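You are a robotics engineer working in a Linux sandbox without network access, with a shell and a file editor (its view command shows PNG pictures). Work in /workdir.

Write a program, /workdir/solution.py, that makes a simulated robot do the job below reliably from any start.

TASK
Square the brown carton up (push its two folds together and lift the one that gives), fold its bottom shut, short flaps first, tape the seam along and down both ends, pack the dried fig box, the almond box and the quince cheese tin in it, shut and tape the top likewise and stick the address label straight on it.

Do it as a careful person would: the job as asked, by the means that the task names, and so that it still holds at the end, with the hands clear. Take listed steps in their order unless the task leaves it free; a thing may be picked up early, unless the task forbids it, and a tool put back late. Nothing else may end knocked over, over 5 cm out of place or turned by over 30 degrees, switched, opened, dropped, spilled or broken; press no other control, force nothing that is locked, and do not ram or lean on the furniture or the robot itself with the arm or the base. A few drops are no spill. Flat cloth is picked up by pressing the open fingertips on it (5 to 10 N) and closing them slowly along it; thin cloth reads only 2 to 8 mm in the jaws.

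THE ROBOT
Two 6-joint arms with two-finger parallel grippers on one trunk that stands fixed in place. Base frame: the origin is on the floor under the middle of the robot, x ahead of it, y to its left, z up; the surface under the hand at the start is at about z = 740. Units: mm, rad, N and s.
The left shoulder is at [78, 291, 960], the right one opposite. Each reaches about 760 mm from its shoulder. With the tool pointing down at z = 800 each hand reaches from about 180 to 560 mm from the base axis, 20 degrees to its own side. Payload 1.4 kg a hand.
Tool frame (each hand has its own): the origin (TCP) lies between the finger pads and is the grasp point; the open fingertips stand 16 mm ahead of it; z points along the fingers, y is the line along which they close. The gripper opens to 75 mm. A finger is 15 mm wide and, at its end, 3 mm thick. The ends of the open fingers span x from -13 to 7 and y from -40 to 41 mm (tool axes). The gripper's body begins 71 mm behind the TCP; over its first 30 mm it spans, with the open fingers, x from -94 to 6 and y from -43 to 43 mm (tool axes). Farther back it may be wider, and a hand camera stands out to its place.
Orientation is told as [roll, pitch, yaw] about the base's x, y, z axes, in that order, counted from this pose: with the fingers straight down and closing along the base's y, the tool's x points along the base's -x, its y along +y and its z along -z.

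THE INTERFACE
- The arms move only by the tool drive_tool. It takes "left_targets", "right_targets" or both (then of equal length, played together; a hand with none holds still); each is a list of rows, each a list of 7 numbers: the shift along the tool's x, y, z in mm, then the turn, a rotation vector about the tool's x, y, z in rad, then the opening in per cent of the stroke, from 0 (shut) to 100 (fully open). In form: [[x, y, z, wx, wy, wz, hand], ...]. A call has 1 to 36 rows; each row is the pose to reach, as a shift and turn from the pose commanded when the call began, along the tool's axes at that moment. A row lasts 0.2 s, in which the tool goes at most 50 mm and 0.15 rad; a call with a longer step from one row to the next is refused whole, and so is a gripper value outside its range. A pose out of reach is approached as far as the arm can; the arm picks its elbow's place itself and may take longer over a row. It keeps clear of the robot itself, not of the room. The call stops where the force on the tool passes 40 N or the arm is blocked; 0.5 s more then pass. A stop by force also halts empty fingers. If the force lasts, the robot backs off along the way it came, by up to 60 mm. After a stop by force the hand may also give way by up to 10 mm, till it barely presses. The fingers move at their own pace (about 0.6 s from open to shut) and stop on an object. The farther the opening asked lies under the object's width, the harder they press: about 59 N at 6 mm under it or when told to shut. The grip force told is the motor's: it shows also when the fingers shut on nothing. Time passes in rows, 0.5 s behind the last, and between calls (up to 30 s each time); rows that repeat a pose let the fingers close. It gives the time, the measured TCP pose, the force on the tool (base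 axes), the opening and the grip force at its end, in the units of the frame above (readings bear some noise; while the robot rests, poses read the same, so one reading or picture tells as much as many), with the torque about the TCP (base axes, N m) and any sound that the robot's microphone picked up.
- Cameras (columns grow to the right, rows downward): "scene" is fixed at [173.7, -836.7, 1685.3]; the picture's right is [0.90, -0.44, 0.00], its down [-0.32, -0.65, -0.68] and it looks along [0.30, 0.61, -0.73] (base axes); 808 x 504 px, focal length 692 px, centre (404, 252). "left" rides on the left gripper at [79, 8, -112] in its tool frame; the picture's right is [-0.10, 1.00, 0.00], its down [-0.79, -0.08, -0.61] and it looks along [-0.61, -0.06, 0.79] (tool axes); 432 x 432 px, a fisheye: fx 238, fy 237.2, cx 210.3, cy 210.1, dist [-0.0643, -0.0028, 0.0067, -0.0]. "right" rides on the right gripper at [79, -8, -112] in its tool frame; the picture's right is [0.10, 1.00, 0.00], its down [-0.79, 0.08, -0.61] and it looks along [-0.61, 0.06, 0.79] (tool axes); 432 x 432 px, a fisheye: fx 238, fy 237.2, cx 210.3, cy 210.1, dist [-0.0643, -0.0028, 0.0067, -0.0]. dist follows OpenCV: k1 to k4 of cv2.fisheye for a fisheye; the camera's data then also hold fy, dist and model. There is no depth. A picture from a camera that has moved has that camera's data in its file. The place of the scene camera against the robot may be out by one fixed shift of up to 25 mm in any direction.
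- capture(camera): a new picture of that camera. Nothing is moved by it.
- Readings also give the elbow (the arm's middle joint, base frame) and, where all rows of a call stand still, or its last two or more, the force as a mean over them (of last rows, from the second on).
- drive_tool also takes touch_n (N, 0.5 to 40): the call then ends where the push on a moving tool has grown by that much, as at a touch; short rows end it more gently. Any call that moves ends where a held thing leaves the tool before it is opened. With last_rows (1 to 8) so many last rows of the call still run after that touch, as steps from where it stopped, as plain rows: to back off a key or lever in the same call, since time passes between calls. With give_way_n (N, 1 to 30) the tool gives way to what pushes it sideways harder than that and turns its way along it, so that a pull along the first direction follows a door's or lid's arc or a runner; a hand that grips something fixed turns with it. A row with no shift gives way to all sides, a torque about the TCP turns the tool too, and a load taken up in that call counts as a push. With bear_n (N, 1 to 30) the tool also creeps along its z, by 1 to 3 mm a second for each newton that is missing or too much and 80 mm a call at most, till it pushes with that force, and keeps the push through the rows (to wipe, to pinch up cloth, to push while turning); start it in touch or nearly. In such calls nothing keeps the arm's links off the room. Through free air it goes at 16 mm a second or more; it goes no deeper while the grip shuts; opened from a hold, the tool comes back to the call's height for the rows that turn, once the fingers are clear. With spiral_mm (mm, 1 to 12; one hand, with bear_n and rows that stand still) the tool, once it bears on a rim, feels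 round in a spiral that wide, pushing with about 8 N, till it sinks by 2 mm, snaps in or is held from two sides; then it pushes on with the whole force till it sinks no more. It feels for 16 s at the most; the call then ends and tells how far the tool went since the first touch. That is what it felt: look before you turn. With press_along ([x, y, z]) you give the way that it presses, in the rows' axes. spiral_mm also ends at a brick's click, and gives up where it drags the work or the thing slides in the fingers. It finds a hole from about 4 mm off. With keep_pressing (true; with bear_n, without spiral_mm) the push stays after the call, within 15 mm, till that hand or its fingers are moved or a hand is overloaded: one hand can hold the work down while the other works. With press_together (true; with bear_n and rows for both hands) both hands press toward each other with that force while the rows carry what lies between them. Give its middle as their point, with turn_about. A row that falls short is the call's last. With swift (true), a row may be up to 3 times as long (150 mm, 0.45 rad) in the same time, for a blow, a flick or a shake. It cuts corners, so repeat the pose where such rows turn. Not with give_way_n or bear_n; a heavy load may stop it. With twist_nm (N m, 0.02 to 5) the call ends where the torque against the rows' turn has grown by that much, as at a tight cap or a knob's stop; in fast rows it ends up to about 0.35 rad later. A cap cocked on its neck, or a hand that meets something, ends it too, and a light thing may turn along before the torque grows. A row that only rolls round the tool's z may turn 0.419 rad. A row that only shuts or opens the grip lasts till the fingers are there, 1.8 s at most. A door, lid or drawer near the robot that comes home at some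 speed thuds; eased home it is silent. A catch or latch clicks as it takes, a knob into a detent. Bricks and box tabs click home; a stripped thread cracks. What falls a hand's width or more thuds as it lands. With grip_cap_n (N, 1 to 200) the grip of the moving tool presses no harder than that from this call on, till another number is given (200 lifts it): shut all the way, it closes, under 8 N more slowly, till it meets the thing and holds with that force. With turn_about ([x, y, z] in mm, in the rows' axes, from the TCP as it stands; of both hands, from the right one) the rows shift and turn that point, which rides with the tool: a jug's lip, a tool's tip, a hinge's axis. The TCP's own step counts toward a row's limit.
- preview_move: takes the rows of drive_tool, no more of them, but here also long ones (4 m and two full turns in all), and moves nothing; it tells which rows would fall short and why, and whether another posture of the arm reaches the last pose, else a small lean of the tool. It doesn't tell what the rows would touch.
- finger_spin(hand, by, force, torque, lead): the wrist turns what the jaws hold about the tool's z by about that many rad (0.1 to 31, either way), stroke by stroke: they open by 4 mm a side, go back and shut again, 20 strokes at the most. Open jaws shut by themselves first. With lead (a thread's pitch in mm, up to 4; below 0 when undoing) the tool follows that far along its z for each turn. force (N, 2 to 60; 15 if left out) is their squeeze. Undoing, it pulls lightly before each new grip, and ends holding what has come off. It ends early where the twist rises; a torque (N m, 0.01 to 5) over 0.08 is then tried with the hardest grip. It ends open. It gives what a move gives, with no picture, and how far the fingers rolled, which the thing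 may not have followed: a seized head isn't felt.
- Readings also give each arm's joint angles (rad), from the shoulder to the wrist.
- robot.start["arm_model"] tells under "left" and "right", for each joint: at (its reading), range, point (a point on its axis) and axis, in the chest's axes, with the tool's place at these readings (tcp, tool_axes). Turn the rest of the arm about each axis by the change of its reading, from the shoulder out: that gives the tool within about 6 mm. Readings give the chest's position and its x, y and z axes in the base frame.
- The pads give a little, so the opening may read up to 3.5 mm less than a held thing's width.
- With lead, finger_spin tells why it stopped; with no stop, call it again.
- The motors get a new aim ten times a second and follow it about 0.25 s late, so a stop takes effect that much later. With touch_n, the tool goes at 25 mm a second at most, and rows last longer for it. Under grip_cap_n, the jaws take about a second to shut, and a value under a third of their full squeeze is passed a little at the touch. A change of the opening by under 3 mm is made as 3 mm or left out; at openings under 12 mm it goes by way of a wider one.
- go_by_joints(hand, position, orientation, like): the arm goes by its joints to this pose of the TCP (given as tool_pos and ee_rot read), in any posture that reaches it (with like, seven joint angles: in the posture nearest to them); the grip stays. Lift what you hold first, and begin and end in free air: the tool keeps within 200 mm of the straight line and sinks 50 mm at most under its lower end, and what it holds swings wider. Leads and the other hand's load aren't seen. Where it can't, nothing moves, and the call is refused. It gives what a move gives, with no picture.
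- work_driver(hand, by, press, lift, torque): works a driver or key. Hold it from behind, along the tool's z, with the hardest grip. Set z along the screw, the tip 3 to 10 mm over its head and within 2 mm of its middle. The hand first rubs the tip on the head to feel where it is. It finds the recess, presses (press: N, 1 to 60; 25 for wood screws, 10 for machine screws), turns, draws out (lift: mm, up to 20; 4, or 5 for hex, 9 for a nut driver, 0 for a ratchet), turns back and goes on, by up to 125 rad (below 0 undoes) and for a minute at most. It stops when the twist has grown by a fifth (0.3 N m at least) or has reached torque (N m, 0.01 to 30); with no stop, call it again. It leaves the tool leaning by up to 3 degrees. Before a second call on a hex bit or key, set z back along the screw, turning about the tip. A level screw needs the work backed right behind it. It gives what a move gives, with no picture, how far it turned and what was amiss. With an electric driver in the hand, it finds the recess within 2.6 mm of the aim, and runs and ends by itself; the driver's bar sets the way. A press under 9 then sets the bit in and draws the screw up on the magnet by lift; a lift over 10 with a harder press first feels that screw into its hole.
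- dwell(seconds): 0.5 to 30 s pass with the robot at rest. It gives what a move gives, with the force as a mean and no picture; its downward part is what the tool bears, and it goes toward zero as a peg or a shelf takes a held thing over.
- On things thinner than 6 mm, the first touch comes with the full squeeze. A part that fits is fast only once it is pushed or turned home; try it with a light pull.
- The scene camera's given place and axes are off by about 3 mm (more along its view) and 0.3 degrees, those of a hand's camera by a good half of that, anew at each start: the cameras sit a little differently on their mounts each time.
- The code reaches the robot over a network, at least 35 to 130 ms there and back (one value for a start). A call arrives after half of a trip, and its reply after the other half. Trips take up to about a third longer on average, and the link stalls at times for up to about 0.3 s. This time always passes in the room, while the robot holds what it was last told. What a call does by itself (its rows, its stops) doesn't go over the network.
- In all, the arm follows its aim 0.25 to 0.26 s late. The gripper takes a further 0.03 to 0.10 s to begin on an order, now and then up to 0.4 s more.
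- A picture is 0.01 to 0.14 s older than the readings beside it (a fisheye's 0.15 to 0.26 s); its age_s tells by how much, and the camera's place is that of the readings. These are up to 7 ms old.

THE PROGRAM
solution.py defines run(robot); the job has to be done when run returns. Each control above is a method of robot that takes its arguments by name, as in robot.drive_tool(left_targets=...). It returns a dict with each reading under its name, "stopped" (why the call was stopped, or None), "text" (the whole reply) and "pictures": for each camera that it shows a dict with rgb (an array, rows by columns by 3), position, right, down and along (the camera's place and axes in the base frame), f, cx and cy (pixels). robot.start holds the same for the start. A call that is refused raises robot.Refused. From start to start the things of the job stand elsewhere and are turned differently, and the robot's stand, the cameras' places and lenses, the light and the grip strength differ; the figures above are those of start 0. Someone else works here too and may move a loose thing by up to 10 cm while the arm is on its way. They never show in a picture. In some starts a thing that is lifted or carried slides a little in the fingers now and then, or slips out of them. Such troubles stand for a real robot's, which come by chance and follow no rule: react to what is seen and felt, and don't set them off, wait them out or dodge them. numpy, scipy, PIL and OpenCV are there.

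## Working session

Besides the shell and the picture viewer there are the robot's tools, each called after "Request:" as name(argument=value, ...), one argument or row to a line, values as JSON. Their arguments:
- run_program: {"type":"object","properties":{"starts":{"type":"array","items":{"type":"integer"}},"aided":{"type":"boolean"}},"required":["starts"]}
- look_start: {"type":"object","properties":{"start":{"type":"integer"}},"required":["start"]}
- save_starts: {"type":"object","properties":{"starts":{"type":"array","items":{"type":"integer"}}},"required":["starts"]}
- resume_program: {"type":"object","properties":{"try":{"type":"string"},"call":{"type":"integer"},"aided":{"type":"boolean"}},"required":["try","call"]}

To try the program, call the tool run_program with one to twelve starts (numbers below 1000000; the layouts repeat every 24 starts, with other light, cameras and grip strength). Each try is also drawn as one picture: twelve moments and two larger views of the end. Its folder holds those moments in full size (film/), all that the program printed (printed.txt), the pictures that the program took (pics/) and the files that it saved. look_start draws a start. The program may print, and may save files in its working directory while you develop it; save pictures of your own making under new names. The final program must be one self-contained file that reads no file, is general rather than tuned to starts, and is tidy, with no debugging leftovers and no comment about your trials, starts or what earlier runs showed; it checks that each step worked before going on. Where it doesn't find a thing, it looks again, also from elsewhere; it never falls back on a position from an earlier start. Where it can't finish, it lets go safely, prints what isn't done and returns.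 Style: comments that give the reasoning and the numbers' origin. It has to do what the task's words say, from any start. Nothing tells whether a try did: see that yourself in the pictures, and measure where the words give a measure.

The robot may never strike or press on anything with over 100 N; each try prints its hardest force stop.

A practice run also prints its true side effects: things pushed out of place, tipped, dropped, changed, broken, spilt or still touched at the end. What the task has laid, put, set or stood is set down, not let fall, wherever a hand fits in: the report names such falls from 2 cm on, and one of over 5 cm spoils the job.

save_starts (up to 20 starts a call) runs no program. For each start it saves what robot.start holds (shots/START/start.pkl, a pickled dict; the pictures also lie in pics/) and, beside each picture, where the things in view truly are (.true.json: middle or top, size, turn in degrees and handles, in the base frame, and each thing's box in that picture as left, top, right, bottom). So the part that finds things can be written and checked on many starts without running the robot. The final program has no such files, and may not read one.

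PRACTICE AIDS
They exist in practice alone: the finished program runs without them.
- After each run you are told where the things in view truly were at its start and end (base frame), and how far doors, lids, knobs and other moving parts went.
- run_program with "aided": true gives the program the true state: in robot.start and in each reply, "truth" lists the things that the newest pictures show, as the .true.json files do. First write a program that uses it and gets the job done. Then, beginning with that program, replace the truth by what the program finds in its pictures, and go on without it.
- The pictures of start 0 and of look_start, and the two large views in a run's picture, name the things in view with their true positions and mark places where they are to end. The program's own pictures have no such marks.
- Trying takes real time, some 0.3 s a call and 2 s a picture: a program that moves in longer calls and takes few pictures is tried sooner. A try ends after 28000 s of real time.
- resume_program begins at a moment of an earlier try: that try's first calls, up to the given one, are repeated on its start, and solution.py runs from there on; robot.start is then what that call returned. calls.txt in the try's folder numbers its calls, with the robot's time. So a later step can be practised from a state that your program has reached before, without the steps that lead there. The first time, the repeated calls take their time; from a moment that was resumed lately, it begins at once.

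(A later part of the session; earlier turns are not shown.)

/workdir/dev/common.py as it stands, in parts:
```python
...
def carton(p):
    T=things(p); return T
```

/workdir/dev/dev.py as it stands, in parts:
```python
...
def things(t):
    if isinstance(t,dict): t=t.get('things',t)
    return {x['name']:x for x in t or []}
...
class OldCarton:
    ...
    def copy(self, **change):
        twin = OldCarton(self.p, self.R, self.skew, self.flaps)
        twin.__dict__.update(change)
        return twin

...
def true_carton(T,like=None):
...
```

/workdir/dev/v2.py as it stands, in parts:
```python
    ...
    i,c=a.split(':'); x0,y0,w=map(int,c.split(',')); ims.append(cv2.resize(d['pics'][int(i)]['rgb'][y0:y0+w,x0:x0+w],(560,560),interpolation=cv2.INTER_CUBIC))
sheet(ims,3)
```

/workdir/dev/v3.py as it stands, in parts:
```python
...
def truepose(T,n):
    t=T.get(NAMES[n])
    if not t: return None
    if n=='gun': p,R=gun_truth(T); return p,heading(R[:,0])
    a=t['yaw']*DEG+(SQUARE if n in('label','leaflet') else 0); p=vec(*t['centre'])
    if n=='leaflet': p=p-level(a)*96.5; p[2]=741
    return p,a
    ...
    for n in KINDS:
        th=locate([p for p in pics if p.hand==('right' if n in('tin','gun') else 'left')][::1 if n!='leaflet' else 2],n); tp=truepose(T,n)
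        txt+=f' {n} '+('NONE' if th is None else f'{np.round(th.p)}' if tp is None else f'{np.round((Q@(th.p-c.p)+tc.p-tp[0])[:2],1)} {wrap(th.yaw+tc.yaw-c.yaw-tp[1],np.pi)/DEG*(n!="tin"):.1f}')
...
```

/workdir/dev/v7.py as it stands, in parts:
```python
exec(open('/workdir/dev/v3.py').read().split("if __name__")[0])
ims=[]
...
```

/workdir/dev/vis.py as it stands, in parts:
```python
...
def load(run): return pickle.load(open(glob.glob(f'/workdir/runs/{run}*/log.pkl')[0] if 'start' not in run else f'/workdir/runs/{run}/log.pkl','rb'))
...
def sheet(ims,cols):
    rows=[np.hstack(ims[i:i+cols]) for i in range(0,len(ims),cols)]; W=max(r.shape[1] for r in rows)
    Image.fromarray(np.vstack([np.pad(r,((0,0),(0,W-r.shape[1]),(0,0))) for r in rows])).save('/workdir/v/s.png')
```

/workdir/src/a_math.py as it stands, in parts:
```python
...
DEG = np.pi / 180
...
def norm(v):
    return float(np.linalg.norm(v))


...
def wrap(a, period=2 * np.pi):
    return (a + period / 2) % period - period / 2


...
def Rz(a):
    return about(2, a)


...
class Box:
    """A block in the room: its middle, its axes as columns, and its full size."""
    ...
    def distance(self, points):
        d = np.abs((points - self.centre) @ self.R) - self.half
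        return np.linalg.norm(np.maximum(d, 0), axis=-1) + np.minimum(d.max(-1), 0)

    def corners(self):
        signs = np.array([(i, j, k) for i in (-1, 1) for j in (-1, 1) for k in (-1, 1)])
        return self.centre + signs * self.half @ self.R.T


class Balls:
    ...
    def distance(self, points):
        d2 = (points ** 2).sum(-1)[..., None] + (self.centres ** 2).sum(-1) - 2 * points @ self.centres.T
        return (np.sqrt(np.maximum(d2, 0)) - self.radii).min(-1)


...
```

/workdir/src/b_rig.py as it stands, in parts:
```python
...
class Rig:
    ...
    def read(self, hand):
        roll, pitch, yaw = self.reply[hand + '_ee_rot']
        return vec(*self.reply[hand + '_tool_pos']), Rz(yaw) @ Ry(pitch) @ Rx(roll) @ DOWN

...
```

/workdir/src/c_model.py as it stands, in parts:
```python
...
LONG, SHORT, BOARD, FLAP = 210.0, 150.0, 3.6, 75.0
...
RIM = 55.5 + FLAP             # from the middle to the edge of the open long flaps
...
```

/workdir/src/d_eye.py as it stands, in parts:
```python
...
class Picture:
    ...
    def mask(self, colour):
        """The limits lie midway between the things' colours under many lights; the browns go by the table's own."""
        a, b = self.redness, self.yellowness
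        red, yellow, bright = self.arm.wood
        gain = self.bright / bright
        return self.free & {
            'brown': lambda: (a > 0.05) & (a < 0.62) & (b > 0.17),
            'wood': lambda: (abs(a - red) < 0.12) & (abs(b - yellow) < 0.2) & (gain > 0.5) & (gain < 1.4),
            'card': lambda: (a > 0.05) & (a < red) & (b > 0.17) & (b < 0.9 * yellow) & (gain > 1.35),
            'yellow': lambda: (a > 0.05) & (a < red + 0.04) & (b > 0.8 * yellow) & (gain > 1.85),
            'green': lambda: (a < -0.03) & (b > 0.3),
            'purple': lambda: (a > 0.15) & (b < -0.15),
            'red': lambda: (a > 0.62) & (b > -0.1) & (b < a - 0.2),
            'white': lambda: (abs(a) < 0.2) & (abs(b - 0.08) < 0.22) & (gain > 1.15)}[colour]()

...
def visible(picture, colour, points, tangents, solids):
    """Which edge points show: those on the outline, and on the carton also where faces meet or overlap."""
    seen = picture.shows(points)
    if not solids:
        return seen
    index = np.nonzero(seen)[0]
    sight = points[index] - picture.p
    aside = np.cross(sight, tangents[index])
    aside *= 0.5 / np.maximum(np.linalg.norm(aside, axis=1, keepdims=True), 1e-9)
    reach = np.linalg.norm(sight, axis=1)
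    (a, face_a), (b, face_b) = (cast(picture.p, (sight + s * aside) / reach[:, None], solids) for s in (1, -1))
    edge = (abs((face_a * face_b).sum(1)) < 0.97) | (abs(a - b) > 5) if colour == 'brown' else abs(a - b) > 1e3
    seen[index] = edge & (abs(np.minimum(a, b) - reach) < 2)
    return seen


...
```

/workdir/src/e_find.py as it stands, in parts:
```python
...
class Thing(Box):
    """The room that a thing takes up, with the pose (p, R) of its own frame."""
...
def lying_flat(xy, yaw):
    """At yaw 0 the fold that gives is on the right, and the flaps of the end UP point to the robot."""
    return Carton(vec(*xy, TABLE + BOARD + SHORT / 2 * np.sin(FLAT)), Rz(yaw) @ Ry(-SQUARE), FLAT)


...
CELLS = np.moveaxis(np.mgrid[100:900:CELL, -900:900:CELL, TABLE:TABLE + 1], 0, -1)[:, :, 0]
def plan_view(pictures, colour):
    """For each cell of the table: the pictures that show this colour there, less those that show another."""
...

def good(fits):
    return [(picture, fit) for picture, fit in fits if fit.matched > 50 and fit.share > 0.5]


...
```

View /workdir/v/s.png

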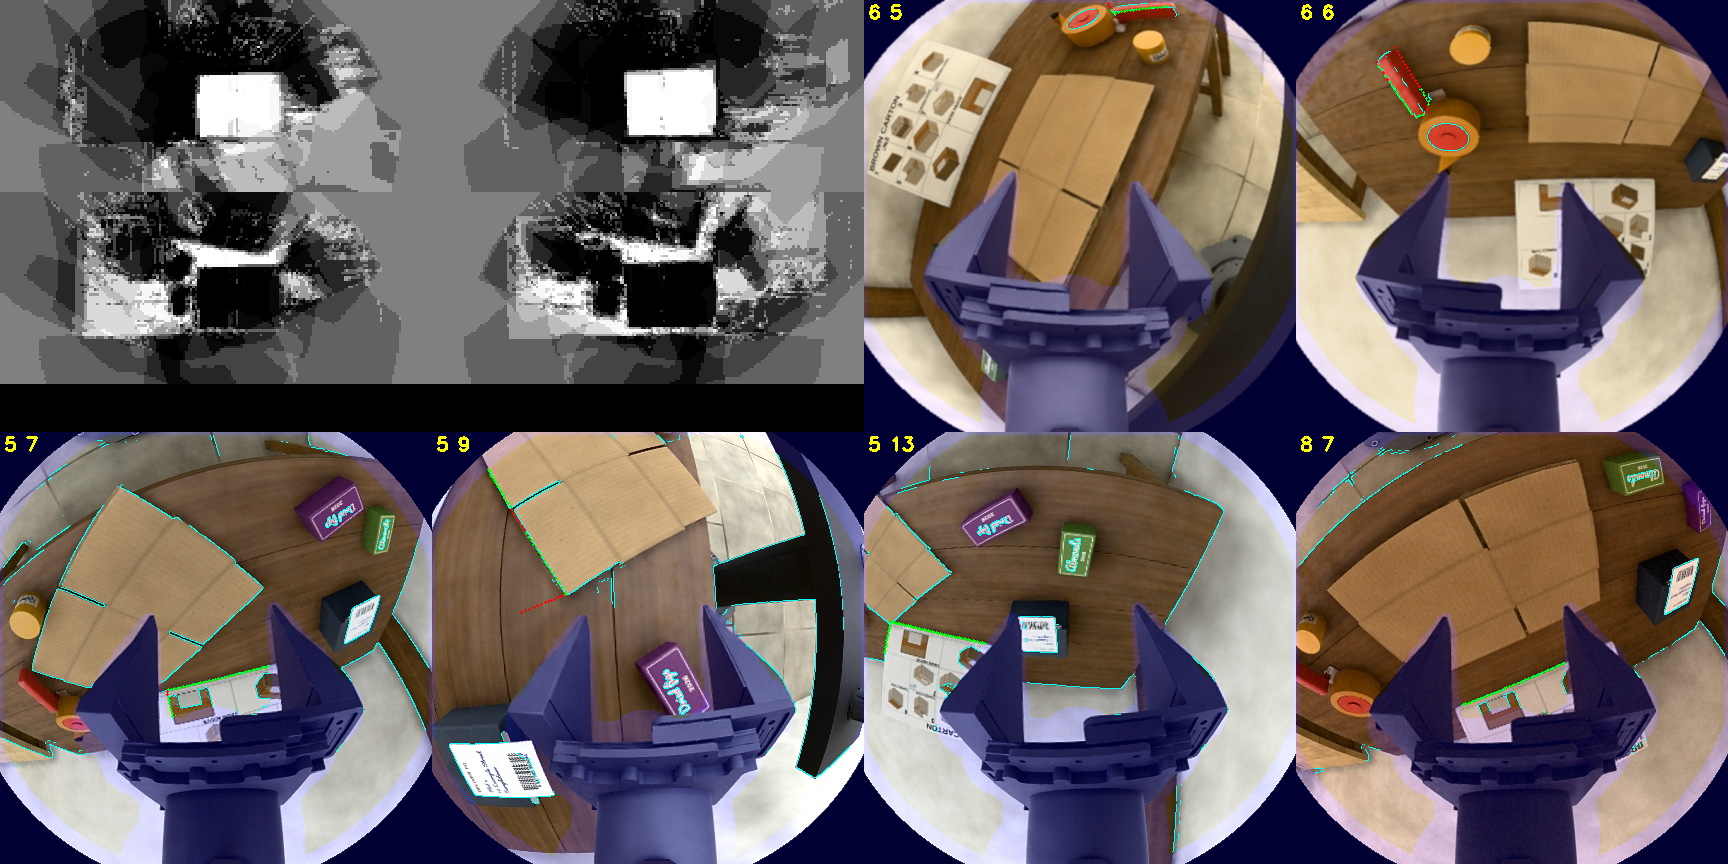

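```bash
cd /workdir && export OMP_NUM_THREADS=1 && python3 - <<'E'
p='src/d_eye.py'; s=open(p).read()
s=s.replace("(a > 0.05) & (a < red) & (b > 0.17) & (b < 0.9 * yellow) & (gain > 1.35)","(a > 0.45 * red) & (a < red) & (b > 0.5 * yellow) & (b < 0.92 * yellow) & (gain > 1.35)")
s=s.replace("(abs(a) < 0.2) & (abs(b - 0.08) < 0.22) & (gain > 1.15)","(a > -0.2) & (a < 0.55 * red) & (b > -0.2) & (b < 0.5 * yellow) & (gain > 1.15)")
s=s.replace("seen[index] = edge & (abs(np.minimum(a, b) - reach) < 2)","seen[index] = edge & (abs(np.minimum(a, b) - reach) < 2) | (np.minimum(a, b) > 5e3)")
open(p,'w').write(s)
p='src/e_find.py'; s=open(p).read()
s=s.replace('''def good(fits):''','''def table_outline(pictures, carton):
    """The corners of the stretch of wood that the carton lies on."""
    wood = (plan_view(pictures, 'wood') > 1) | (Box(carton.p, Rz(carton.yaw), (2 * RIM + 30, LONG + SHORT + 30, 50)).distance(CELLS) < 0)
    patches = ndimage.label(ndimage.binary_opening(wood, np.ones((2, 2))))[0]
    middle = patches.ravel()[np.linalg.norm(CELLS - carton.p, axis=-1).argmin()]
    return cv2.convexHull(CELLS[(patches == middle) & (plan_view(pictures, 'wood') > 1), :2].astype(np.float32))


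def good(fits):''')
open(p,'w').write(s)
p='dev/v3.py'; s=open(p).read()
s=s.replace("[p for p in pics if p.hand==('right' if n in('tin','gun') else 'left')][::1 if n!='leaflet' else 2]","[p for p in pics if p.hand==('right' if n in('tin','gun') else 'left')] if n!='leaflet' else [pics[k] for k in (0,2,5,12)]")
s=s.replace("    out[s]=","""    H=table_outline(pics,c)[:,0]; im=np.clip(plan_view(pics,'wood')[::-1,::-1]*20+128,0,255).astype(np.uint8); im=np.repeat(cv2.resize(im,None,fx=3,fy=3,interpolation=0)[...,None],3,2)
    cv2.polylines(im,[np.c_[(895-H[:,1])*.3,(895-H[:,0])*.3].astype(np.int32)],True,(255,0,0),1); cv2.putText(im,s,(3,15),0,.6,(255,255,0),2); ims.append(im)
    out[s]=""").replace("  out={}","  out={}; ims=[]")+"  sheet(ims,3)\n"
open(p,'w').write(s)
E
python3 dev/v3.py 0 1 2 3 4 5 6 7 8 9 10 13 | sed 's/off \[.*\] t/t/'
```

```text
0 err [ 1.34 -0.74 -0.03] -0.1 t 4.3
    fig [ 0.4 -1.7] 0.7 almond [ 0.9 -0.5] 0.9 tin [ 0.6 -0.7] -0.0 label [-4.9 -1.8] -0.8 gun [-0.   0.8] 1.9 leaflet [782. -80. 741.] t 2.5
1 err [-18.53   1.91  -0.03] 0.1 t 3.9
    fig [ 0.  -6.5] 1.7 almond [ 1.7 -2.5] -0.4 tin [ 0.1 -1.7] 0.0 label [-5.   1.2] 0.5 gun [-0.9  1.1] 0.9 leaflet [-0.7  2.9] -0.2 t 2.6
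2 err [ 8.73 -0.08 -0.05] 0.2 t 4.2
    fig [ 3.1 -4.8] -0.3 almond [ 0.8 -5.7] -1.5 tin [1.2 2.7] -0.0 label [-6.6 -0.5] 0.5 gun [0.7 2.1] 1.2 leaflet [714.  -8. 741.] t 2.4
3 err [15.65  1.69 -0.08] 0.1 t 4.1
    fig [-0.2 -5.2] 0.4 almond [ 1.5 -0.9] -1.3 tin [ 0.6 -1.7] -0.0 label [-0.7  1.3] -0.2 gun [1.3 2.7] 1.2 leaflet [-0.7  1.2] 0.9 t 2.2
4 err [-19.64  -5.29  -0.03] -0.1 t 3.9
    fig [ 3.3 -5.5] 0.8 almond [ 3.4 -1.1] -0.4 tin [-0.9  3.7] -0.0 label [-5.2 -1.4] -0.5 gun [-4.1  5.4] 1.2 leaflet [673.  37. 741.] t 2.2
5 err [ 2.85  2.48 -0.24] 0.7 t 3.8
    fig [-2.   2.2] -0.4 almond [ 2.7 -1.3] -0.9 tin [ 2.7 -0.1] -0.0 label [-0.8 -1.3] -0.1 gun [-1.6  7.2] 2.9 leaflet [788.  -1. 741.] t 2.1
6 err [ 2.06  1.71 -0.03] 0.2 t 3.8
    fig [ 2.  -4.5] 0.3 almond [-0.3  1.8] -0.0 tin [1.3 0.9] 0.0 label [-1. -1.] -0.4 gun [-0.3  2.9] 0.5 leaflet [ 783. -124.  741.] t 2.1
7 err [-5.68  1.16 -0.03] 0.1 t 3.8
    fig [-1.4  3.1] 0.5 almond [0.6 1.7] 1.7 tin [ 0.7 -0.3] 0.0 label [-4.6 -0.1] -0.1 gun [0.7 3.5] 0.7 leaflet [729.  51. 741.] t 2.1
8 err [-1.81  3.78 -0.03] 0.6 t 4.1
    fig [ 1.6 -0.5] 1.1 almond [ 0.3 -1.6] 1.8 tin [-0.1 -1.3] 0.0 label [-3.7 -0.4] -0.3 gun [2.2 1.6] 1.6 leaflet [778. -21. 741.] t 2.2
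9 err [-0.21  2.07 -0.03] 0.1 t 3.8
    fig [ 2.4 -3.4] 1.1 almond [ 0.6 -4.2] -0.2 tin [ 0.1 -1.5] -0.0 label [-5.8 -1. ] 0.3 gun [-2.3  4.2] 1.4 leaflet [-0.4  1.1] 0.0 t 2.2
10 err [-1.06  2.51 -0.03] 0.2 t 3.8
    fig [-2.4 -2.5] -0.5 almond [-2.8  0.6] 0.6 tin [ 0.1 -0.3] -0.0 label [-2.6  0.1] -0.2 gun [-3.5 -0.1] 0.1 leaflet [715. -84. 741.] t 2.2
13 err [-4.76  1.49 -0.03] -0.2 t 4.0
    fig [ 4.  -4.5] 0.6 almond [ 1.8 -5.9] -0.9 tin [ 1.8 -0.7] -0.0 label [-4.3 -7.7] -0.2 gun [-0.3  2.8] -0.1 leaflet [ 705. -134.  740.] t 2.1
```

View /workdir/v/s.png

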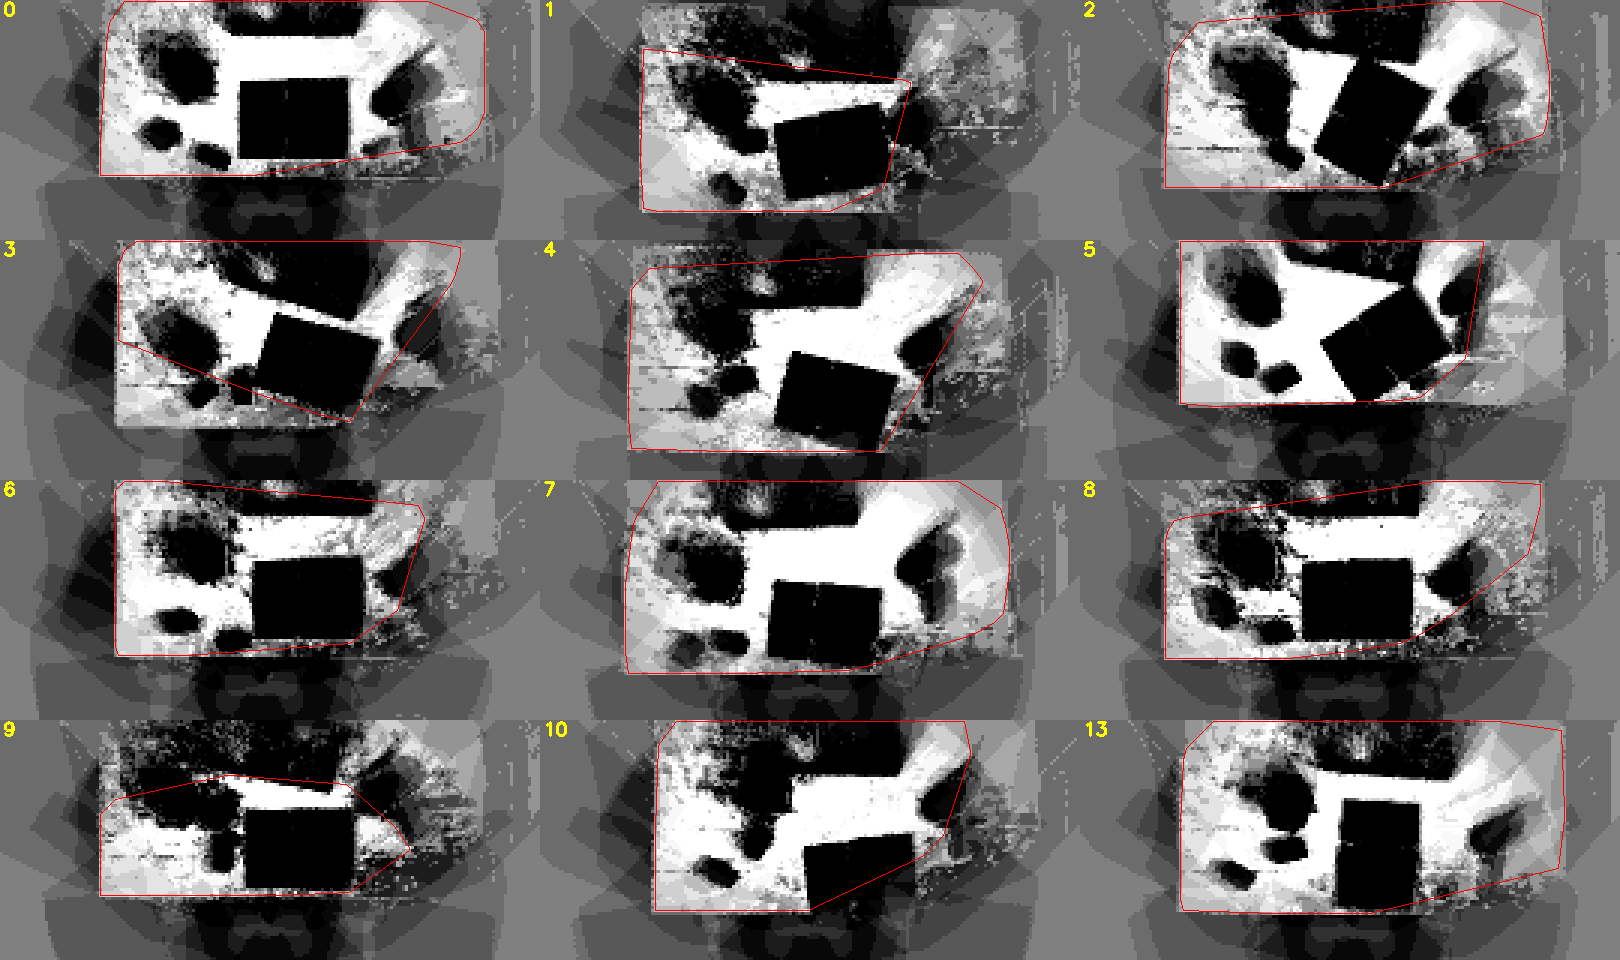

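```bash
cd /workdir && cat runs/0[2-5]*/log.txt | grep -h "STOP\|>>" | sed 's/#[0-9]*//; s/t=[0-9]*//; s/[0-9.]\+/N/g' | cut -c1-260 | sort | uniq -c | sort -rn | head -24; python3 - <<'E'
import pickle,glob
seen=set()
for f in sorted(glob.glob('/workdir/runs/05*/log.pkl')):
    for l in pickle.load(open(f,'rb'))['log']:
        s=l['r'].get('stopped')
        if s and s[:25] not in seen: seen.add(s[:25]); print(f[14:18],l['n'],s,l['r'].get('left_grip_width'),l['r'].get('right_grip_width'))
E
```

```text
     21    >>   heard : rip
      8    >>   the right forearm leant on something, up to N N : 
      8    >>   heard : snap
      7    >>   heard : rip, rip
      6    >>   the left upper arm leant on something, up to N N : 
      6    >>   stops so far : N, the hardest at N N
      4    >>   right hand out of reach, approached as far as the arm can : row N (row N: the arm would meet the other arm; short by N mm and N rad)
      3    STOP  stopped in row N (right hand): the arm was blocked; the commanded pose is now the measured one
      3    STOP  stopped in row N (left hand): the held thing left the tool; the commanded pose is now the measured one
      3    >>   left hand out of reach, approached as far as the arm can : row N (row N: the arm would meet the other arm; short by N mm and N rad)
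      3    >>   heard : snap, rip
      2    STOP  stopped in row N (left hand): the arm was blocked; the commanded pose is now the measured one
      1    STOP  stopped in row N (right hand): the held thing left the tool; the commanded pose is now the measured one
      1    STOP  stopped in row N (left hand): the force on the tool passed its limit at N N (the readings are from after the stop); the commanded pose is now the measured one
      1    >>   left hand out of reach, approached as far as the arm can : row N (row N: joint N at its end (N is at the shoulder); short by N mm and N rad)
      1    >>   heard : thud
055_ 326 stopped in row 4 (right hand): the held thing left the tool; the commanded pose is now the measured one 39.9 58.9
055_ 362 stopped in row 7 (left hand): the held thing left the tool; the commanded pose is now the measured one 22.0 44.4
```

```bash
cd /workdir && export OMP_NUM_THREADS=1 && cat > dev/v8.py <<'E'
exec(open('/workdir/dev/v3.py').read().split("if __name__")[0])
ims=[]
for run in ('049','050','053','056','057','058'):
    d=load(run); print(run,[(k,p['cam'][0],p['tag']) for k,p in enumerate(d['pics']) if p['tag'] in('put','held','gun','ready','before','at','label low','label side','over','done','left end','right end','top','pinch','up','wall') and p['cam']!='scene'])
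E
python3 dev/v8.py
```

```text
049 [(0, 'r', 'put'), (1, 'r', 'ready'), (6, 'r', 'wall'), (9, 'l', 'left end'), (10, 'r', 'right end')]
050 [(0, 'r', 'held'), (1, 'r', 'put'), (2, 'r', 'held'), (3, 'r', 'ready'), (8, 'r', 'wall'), (11, 'r', 'held'), (12, 'l', 'left end'), (13, 'r', 'right end')]
053 [(5, 'l', 'left end'), (6, 'l', 'top'), (7, 'r', 'right end')]
056 [(0, 'r', 'held'), (1, 'r', 'ready'), (6, 'r', 'wall'), (8, 'r', 'held'), (9, 'l', 'before'), (10, 'l', 'at'), (11, 'l', 'pinch'), (13, 'l', 'up'), (14, 'r', 'over'), (15, 'l', 'over')]
057 [(31, 'r', 'over'), (38, 'l', 'over'), (50, 'r', 'gun'), (51, 'r', 'held'), (52, 'r', 'ready'), (57, 'r', 'wall')]
058 [(1, 'l', 'before'), (2, 'l', 'at'), (3, 'l', 'pinch'), (5, 'l', 'up'), (6, 'r', 'over'), (7, 'l', 'over'), (16, 'r', 'done')]
```

```bash
cd /workdir && export OMP_NUM_THREADS=1 && cat > dev/v8.py <<'E'
exec(open('/workdir/dev/v3.py').read().split("if __name__")[0])
ims=[]
for run,ks in (('050',(0,1,2,3)),('057',(52,)),('053',(5,6,7)),('058',(1,2,5,6,16)),('057',(0,1))):
    d=load(run)
    for k in ks:
        p=d['pics'][k]; im=p['rgb'].copy(); cv2.putText(im,f"{run} {k} {p['tag']}",(4,18),0,.6,(255,255,0),2); ims.append(cv2.resize(im,(380,380),interpolation=cv2.INTER_AREA))
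sheet(ims,5)
E
python3 dev/v8.py
```

```text
(no output)
```

View /workdir/v/s.png

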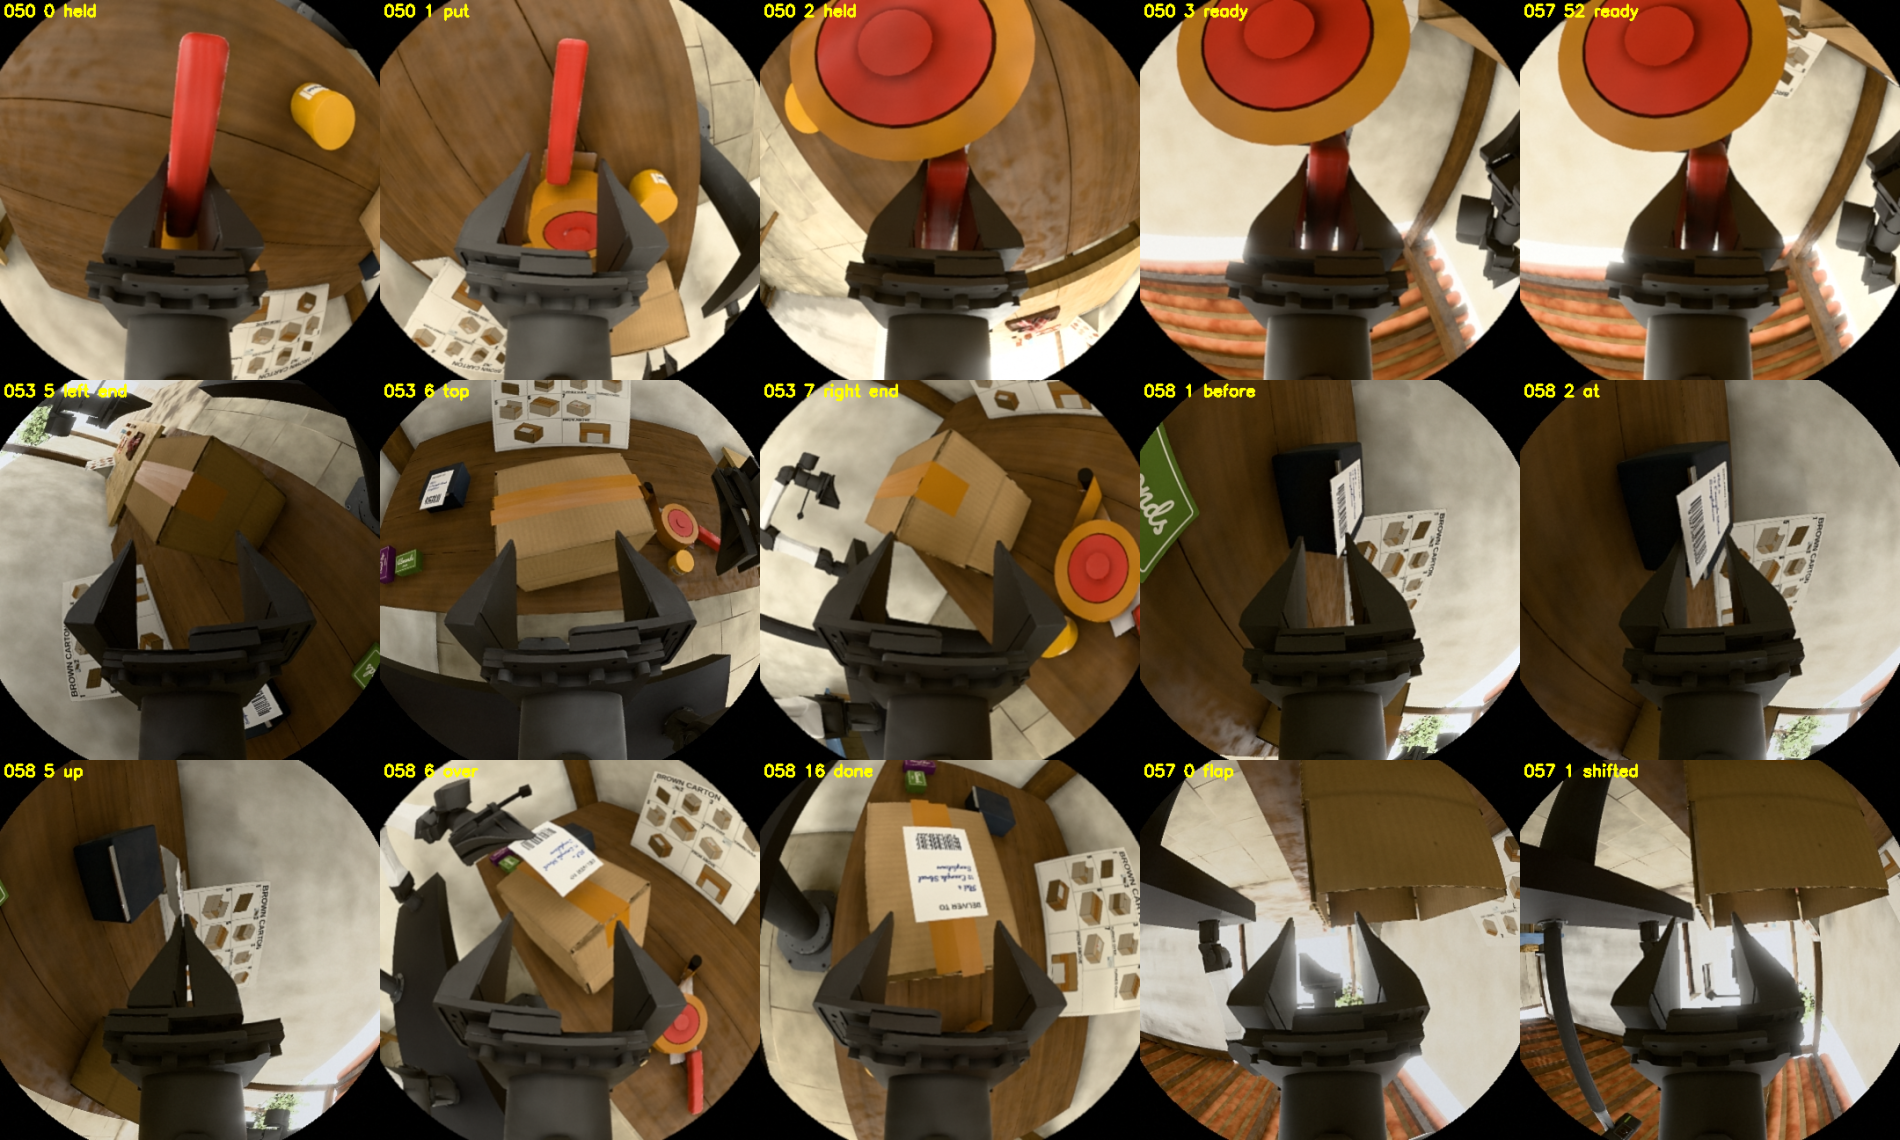

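```bash
cd /workdir && export OMP_NUM_THREADS=1 && cat > dev/layouts.py <<'E'
exec(open('/workdir/dev/v3.py').read().split("if __name__")[0])
import json
def layout(s):
    T={}
    for f in sorted(glob.glob(f'/workdir/shots/{s}/pics/*.true.json')): T.update(things(json.load(open(f))))
    for f in glob.glob(f'/workdir/runs/059_start{s}/log.pkl')+glob.glob(f'/workdir/runs/06[01]_start{s}/log.pkl'):
        d=pickle.load(open(f,'rb'))
        for p in d['pics'][:14]: T={**things(p['truth']),**T}
    return T
if __name__=='__main__':
  for s in range(24):
    T=layout(s); c=true_carton(T,lying_flat((0,0),-1.5) if s==13 else None); out=f'{s:2d} c {c.p[:2].round()} {c.yaw/DEG:.0f}'
    for n in ('label','gun','tin','fig','almond'):
        tp=truepose(T,n)
        if tp is None: out+=f' {n} ?'; continue
        out+=f' {n} {tp[0][0]:.0f},{tp[0][1]:.0f},{wrap(tp[1],np.pi)/DEG:.0f}'
        if n=='label': C=Thing(n,tp[0],Rz(wrap(tp[1],np.pi))).corners(); out+=f' (x>{C[:,0].min():.0f} y>{C[:,1].min():.0f})'
    print(out)
E
python3 dev/layouts.py
```

```text
 0 c [490. -80.] 0 label 595,250,0 (x>537 y>190) gun 549,-402,10 tin 385,-335,-90 fig 366,179,68 almond 435,340,-50
 1 c [403. -81.] 10 label 530,266,14 (x>459 y>194) gun 479,-331,25 tin 252,-309,-74 fig 284,257,46 almond 436,194,87
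 2 c [475. -73.] 62 label 550,263,-4 (x>488 y>197) gun 517,-391,10 tin 413,-243,77 fig 366,202,60 almond 463,255,82
 3 c [ 459. -153.] -18 label 486,229,31 (x>405 y>148) gun 544,-484,25 tin 338,-350,75 fig 381,88,5 almond 359,218,-49
 4 c [374. -79.] -15 label 572,267,20 (x>497 y>191) gun 541,-371,-4 tin 297,-309,67 fig 434,231,-65 almond 365,349,23
 5 c [ 533. -124.] 31 label 651,280,5 (x>588 y>215) gun 688,-373,-13 tin 409,-233,89 fig 426,212,-62 almond 483,339,-1
 6 c [ 490. -130.] 0 label 595,200,0 (x>537 y>140) gun 549,-452,10 tin 385,-385,-90 fig 353,113,-84 almond 417,288,-80
 7 c [418. -51.] -6 label 542,301,-25 (x>464 y>210) gun 601,-359,5 tin 341,-250,-82 fig 354,251,77 almond 325,392,-41
 8 c [490. -30.] 0 label 595,300,0 (x>537 y>240) gun 549,-352,10 tin 385,-285,-90 fig 466,405,14 almond 386,232,-84
 9 c [ 459. -101.] -1 label 593,296,0 (x>535 y>236) gun 631,-364,24 tin 350,-302,81 fig 446,145,-2 almond 586,146,-34
10 c [ 363. -174.] 6 label 611,134,-5 (x>548 y>67) gun 611,-444,4 tin 351,-393,80 fig 484,162,-32 almond 384,282,55
11 c [457. -69.] 7 label 599,269,-2 (x>539 y>206) gun ? tin 313,-281,82 fig 432,224,21 almond 370,332,-76
12 c [ 440. -130.] 0 label 545,200,0 (x>487 y>140) gun ? tin 335,-385,-90 fig 420,107,-9 almond 300,199,34
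13 c [446. -97.] -94 label 583,195,-17 (x>510 y>112) gun 495,-454,-14 tin 321,-308,72 fig 456,193,-76 almond 374,364,57
14 c [464. -73.] 9 label 737,228,-8 (x>671 y>157) gun ? tin 422,-341,-66 fig 506,194,38 almond 583,325,-32
15 c [490. -80.] 0 label 595,250,0 (x>537 y>190) gun ? tin 385,-335,-90 fig 384,175,-37 almond 428,347,-14
16 c [433. -53.] -21 label 495,300,0 (x>437 y>240) gun ? tin 285,-285,-90 fig 405,229,-87 almond 285,340,-10
17 c [ 490. -107.] -19 label 638,216,29 (x>558 y>135) gun 473,-448,12 tin 336,-329,-78 fig 412,169,-85 almond 330,226,-88
18 c [472. -17.] 16 label 565,391,-34 (x>483 y>293) gun ? tin 307,-251,-59 fig 408,274,-37 almond 328,376,-17
19 c [470. -50.] -18 label 575,279,-14 (x>504 y>200) gun ? tin 392,-241,-82 fig 418,212,-14 almond 384,415,72
20 c [414.   8.] -11 label 603,231,7 (x>538 y>164) gun ? tin 311,-310,87 fig 347,316,75 almond 505,294,-64
21 c [506. -55.] 32 label 631,281,-14 (x>560 y>202) gun ? tin 381,-275,-89 fig 406,255,-26 almond 493,441,-90
22 c [512. -53.] 30 label 631,255,31 (x>550 y>174) gun ? tin 378,-290,-80 fig 455,219,-1 almond 401,341,-88
23 c [461. -62.] 21 label 559,354,-20 (x>484 y>268) gun ? tin 339,-264,-63 fig 345,255,-17 almond 412,348,10
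```

```bash
cd /workdir && ls runs/059_start0 runs/059_start0/pics | head -40; df -h /workdir | tail -1; du -sh runs; head -5 runs/059_start0/calls.txt; python3 - <<'E'
import pickle,numpy as np,glob
from PIL import Image
d=pickle.load(open('/workdir/runs/059_start0/log.pkl','rb')); p=d['pics'][0]; print({k:v for k,v in p.items() if k not in('rgb','truth')})
f=sorted(glob.glob('/workdir/runs/059_start0/pics/*_right.png')); print(f[:3], [np.abs(np.array(Image.open(x)).astype(int)-p['rgb']).max() for x in f[:2]])
print([(k,v) for k,v in d['start']['pictures']['right'].items() if k!='rgb'], d['start']['right_tool_pos'],d['start']['right_ee_rot'])
E
```

```text
runs/059_start0:
calls.txt
film
film.png
log.pkl
log.txt
pics
printed.txt
solution.py

runs/059_start0/pics:
000_left.json
000_left.png
000_right.json
000_right.png
000_scene.json
000_scene.png
004_right.json
004_right.png
008_right.json
008_right.png
012_right.json
012_right.png
017_right.json
017_right.png
021_right.json
021_right.png
024_right.json
024_right.png
029_right.json
029_right.png
033_left.json
033_left.png
037_left.json
037_left.png
040_left.json
040_left.png
045_left.json
045_left.png
049_left.json
/dev/vda        252G  2.9G   79G   4% /
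1.4G	runs
1 2.0 s drive_tool
2 3.6 s drive_tool
3 4.6 s dwell
4 4.7 s capture
5 8.3 s drive_tool
{'position': array([2.93132232e+02, 3.89577693e-01, 1.00015479e+03]), 'right': array([-0.27784729,  0.93460902, -0.22167115]), 'down': array([0.529484  , 0.34159775, 0.77644675]), 'along': array([ 0.80143972,  0.09833525, -0.58988878]), 'f': 238.0, 'cx': 210.3, 'cy': 210.1, 'fy': 237.2, 'dist': array([-0.0643, -0.0028,  0.0067, -0.    ]), 'model': 'fisheye', 'age_s': 0.199, 'cam': 'right', 'tag': 'survey', 'at': {'left': (array([ 380.31417644,  335.69928025, 1000.96676124]), array([[-0.91604042, -0.12362289,  0.38155907],
       [-0.13989757,  0.99005094, -0.015093  ],
       [-0.37589708, -0.06720499, -0.92422123]])), 'right': (array([399.26833865,  11.74865419, 914.4536296 ]), array([[-0.93216966, -0.18807216,  0.30933572],
       [-0.23808383,  0.9621684 , -0.13246911],
       [-0.2727193 , -0.19713151, -0.94168113]]))}, 'q': {'left': array([-0.14812887,  0.00381312,  1.74475366,  1.00743283,  1.49949477,
        0.00317729]), 'right': array([0.80787985, 0.83309835, 0.90308166, 1.28074494, 1.89139591,
       0.566418  ])}, 'n': 4, 'prior': None, 'gap': {'left': 74.9, 'right': 74.9}, 'read': (array([398.4,  12.6, 914.4]), array([[-0.93104031, -0.19235411,  0.31010296],
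       [-0.24269872,  0.96100104, -0.13256819],
       [-0.27250923, -0.19868792, -0.9414148 ]])), 'sense': array([ 1.,  1., -1.,  1.,  1., -1.])}
['/workdir/runs/059_start0/pics/000_right.png', '/workdir/runs/059_start0/pics/004_right.png', '/workdir/runs/059_start0/pics/008_right.png'] [np.int64(243), np.int64(0)]
[('position', array([ 241.9, -101.9, 1068.1])), ('right', array([-0.0992,  0.995 ,  0.0104])), ('down', array([0.7867, 0.072 , 0.6132])), ('along', array([ 0.6094,  0.0689, -0.7898])), ('f', 238.0), ('cx', 210.3), ('cy', 210.1), ('fy', 237.2), ('dist', array([-0.0643, -0.0028,  0.0067, -0.    ])), ('model', 'fisheye'), ('age_s', 0.203)] [320.0, -92.8, 955.6] [0.009, 0.0, 0.002]
```

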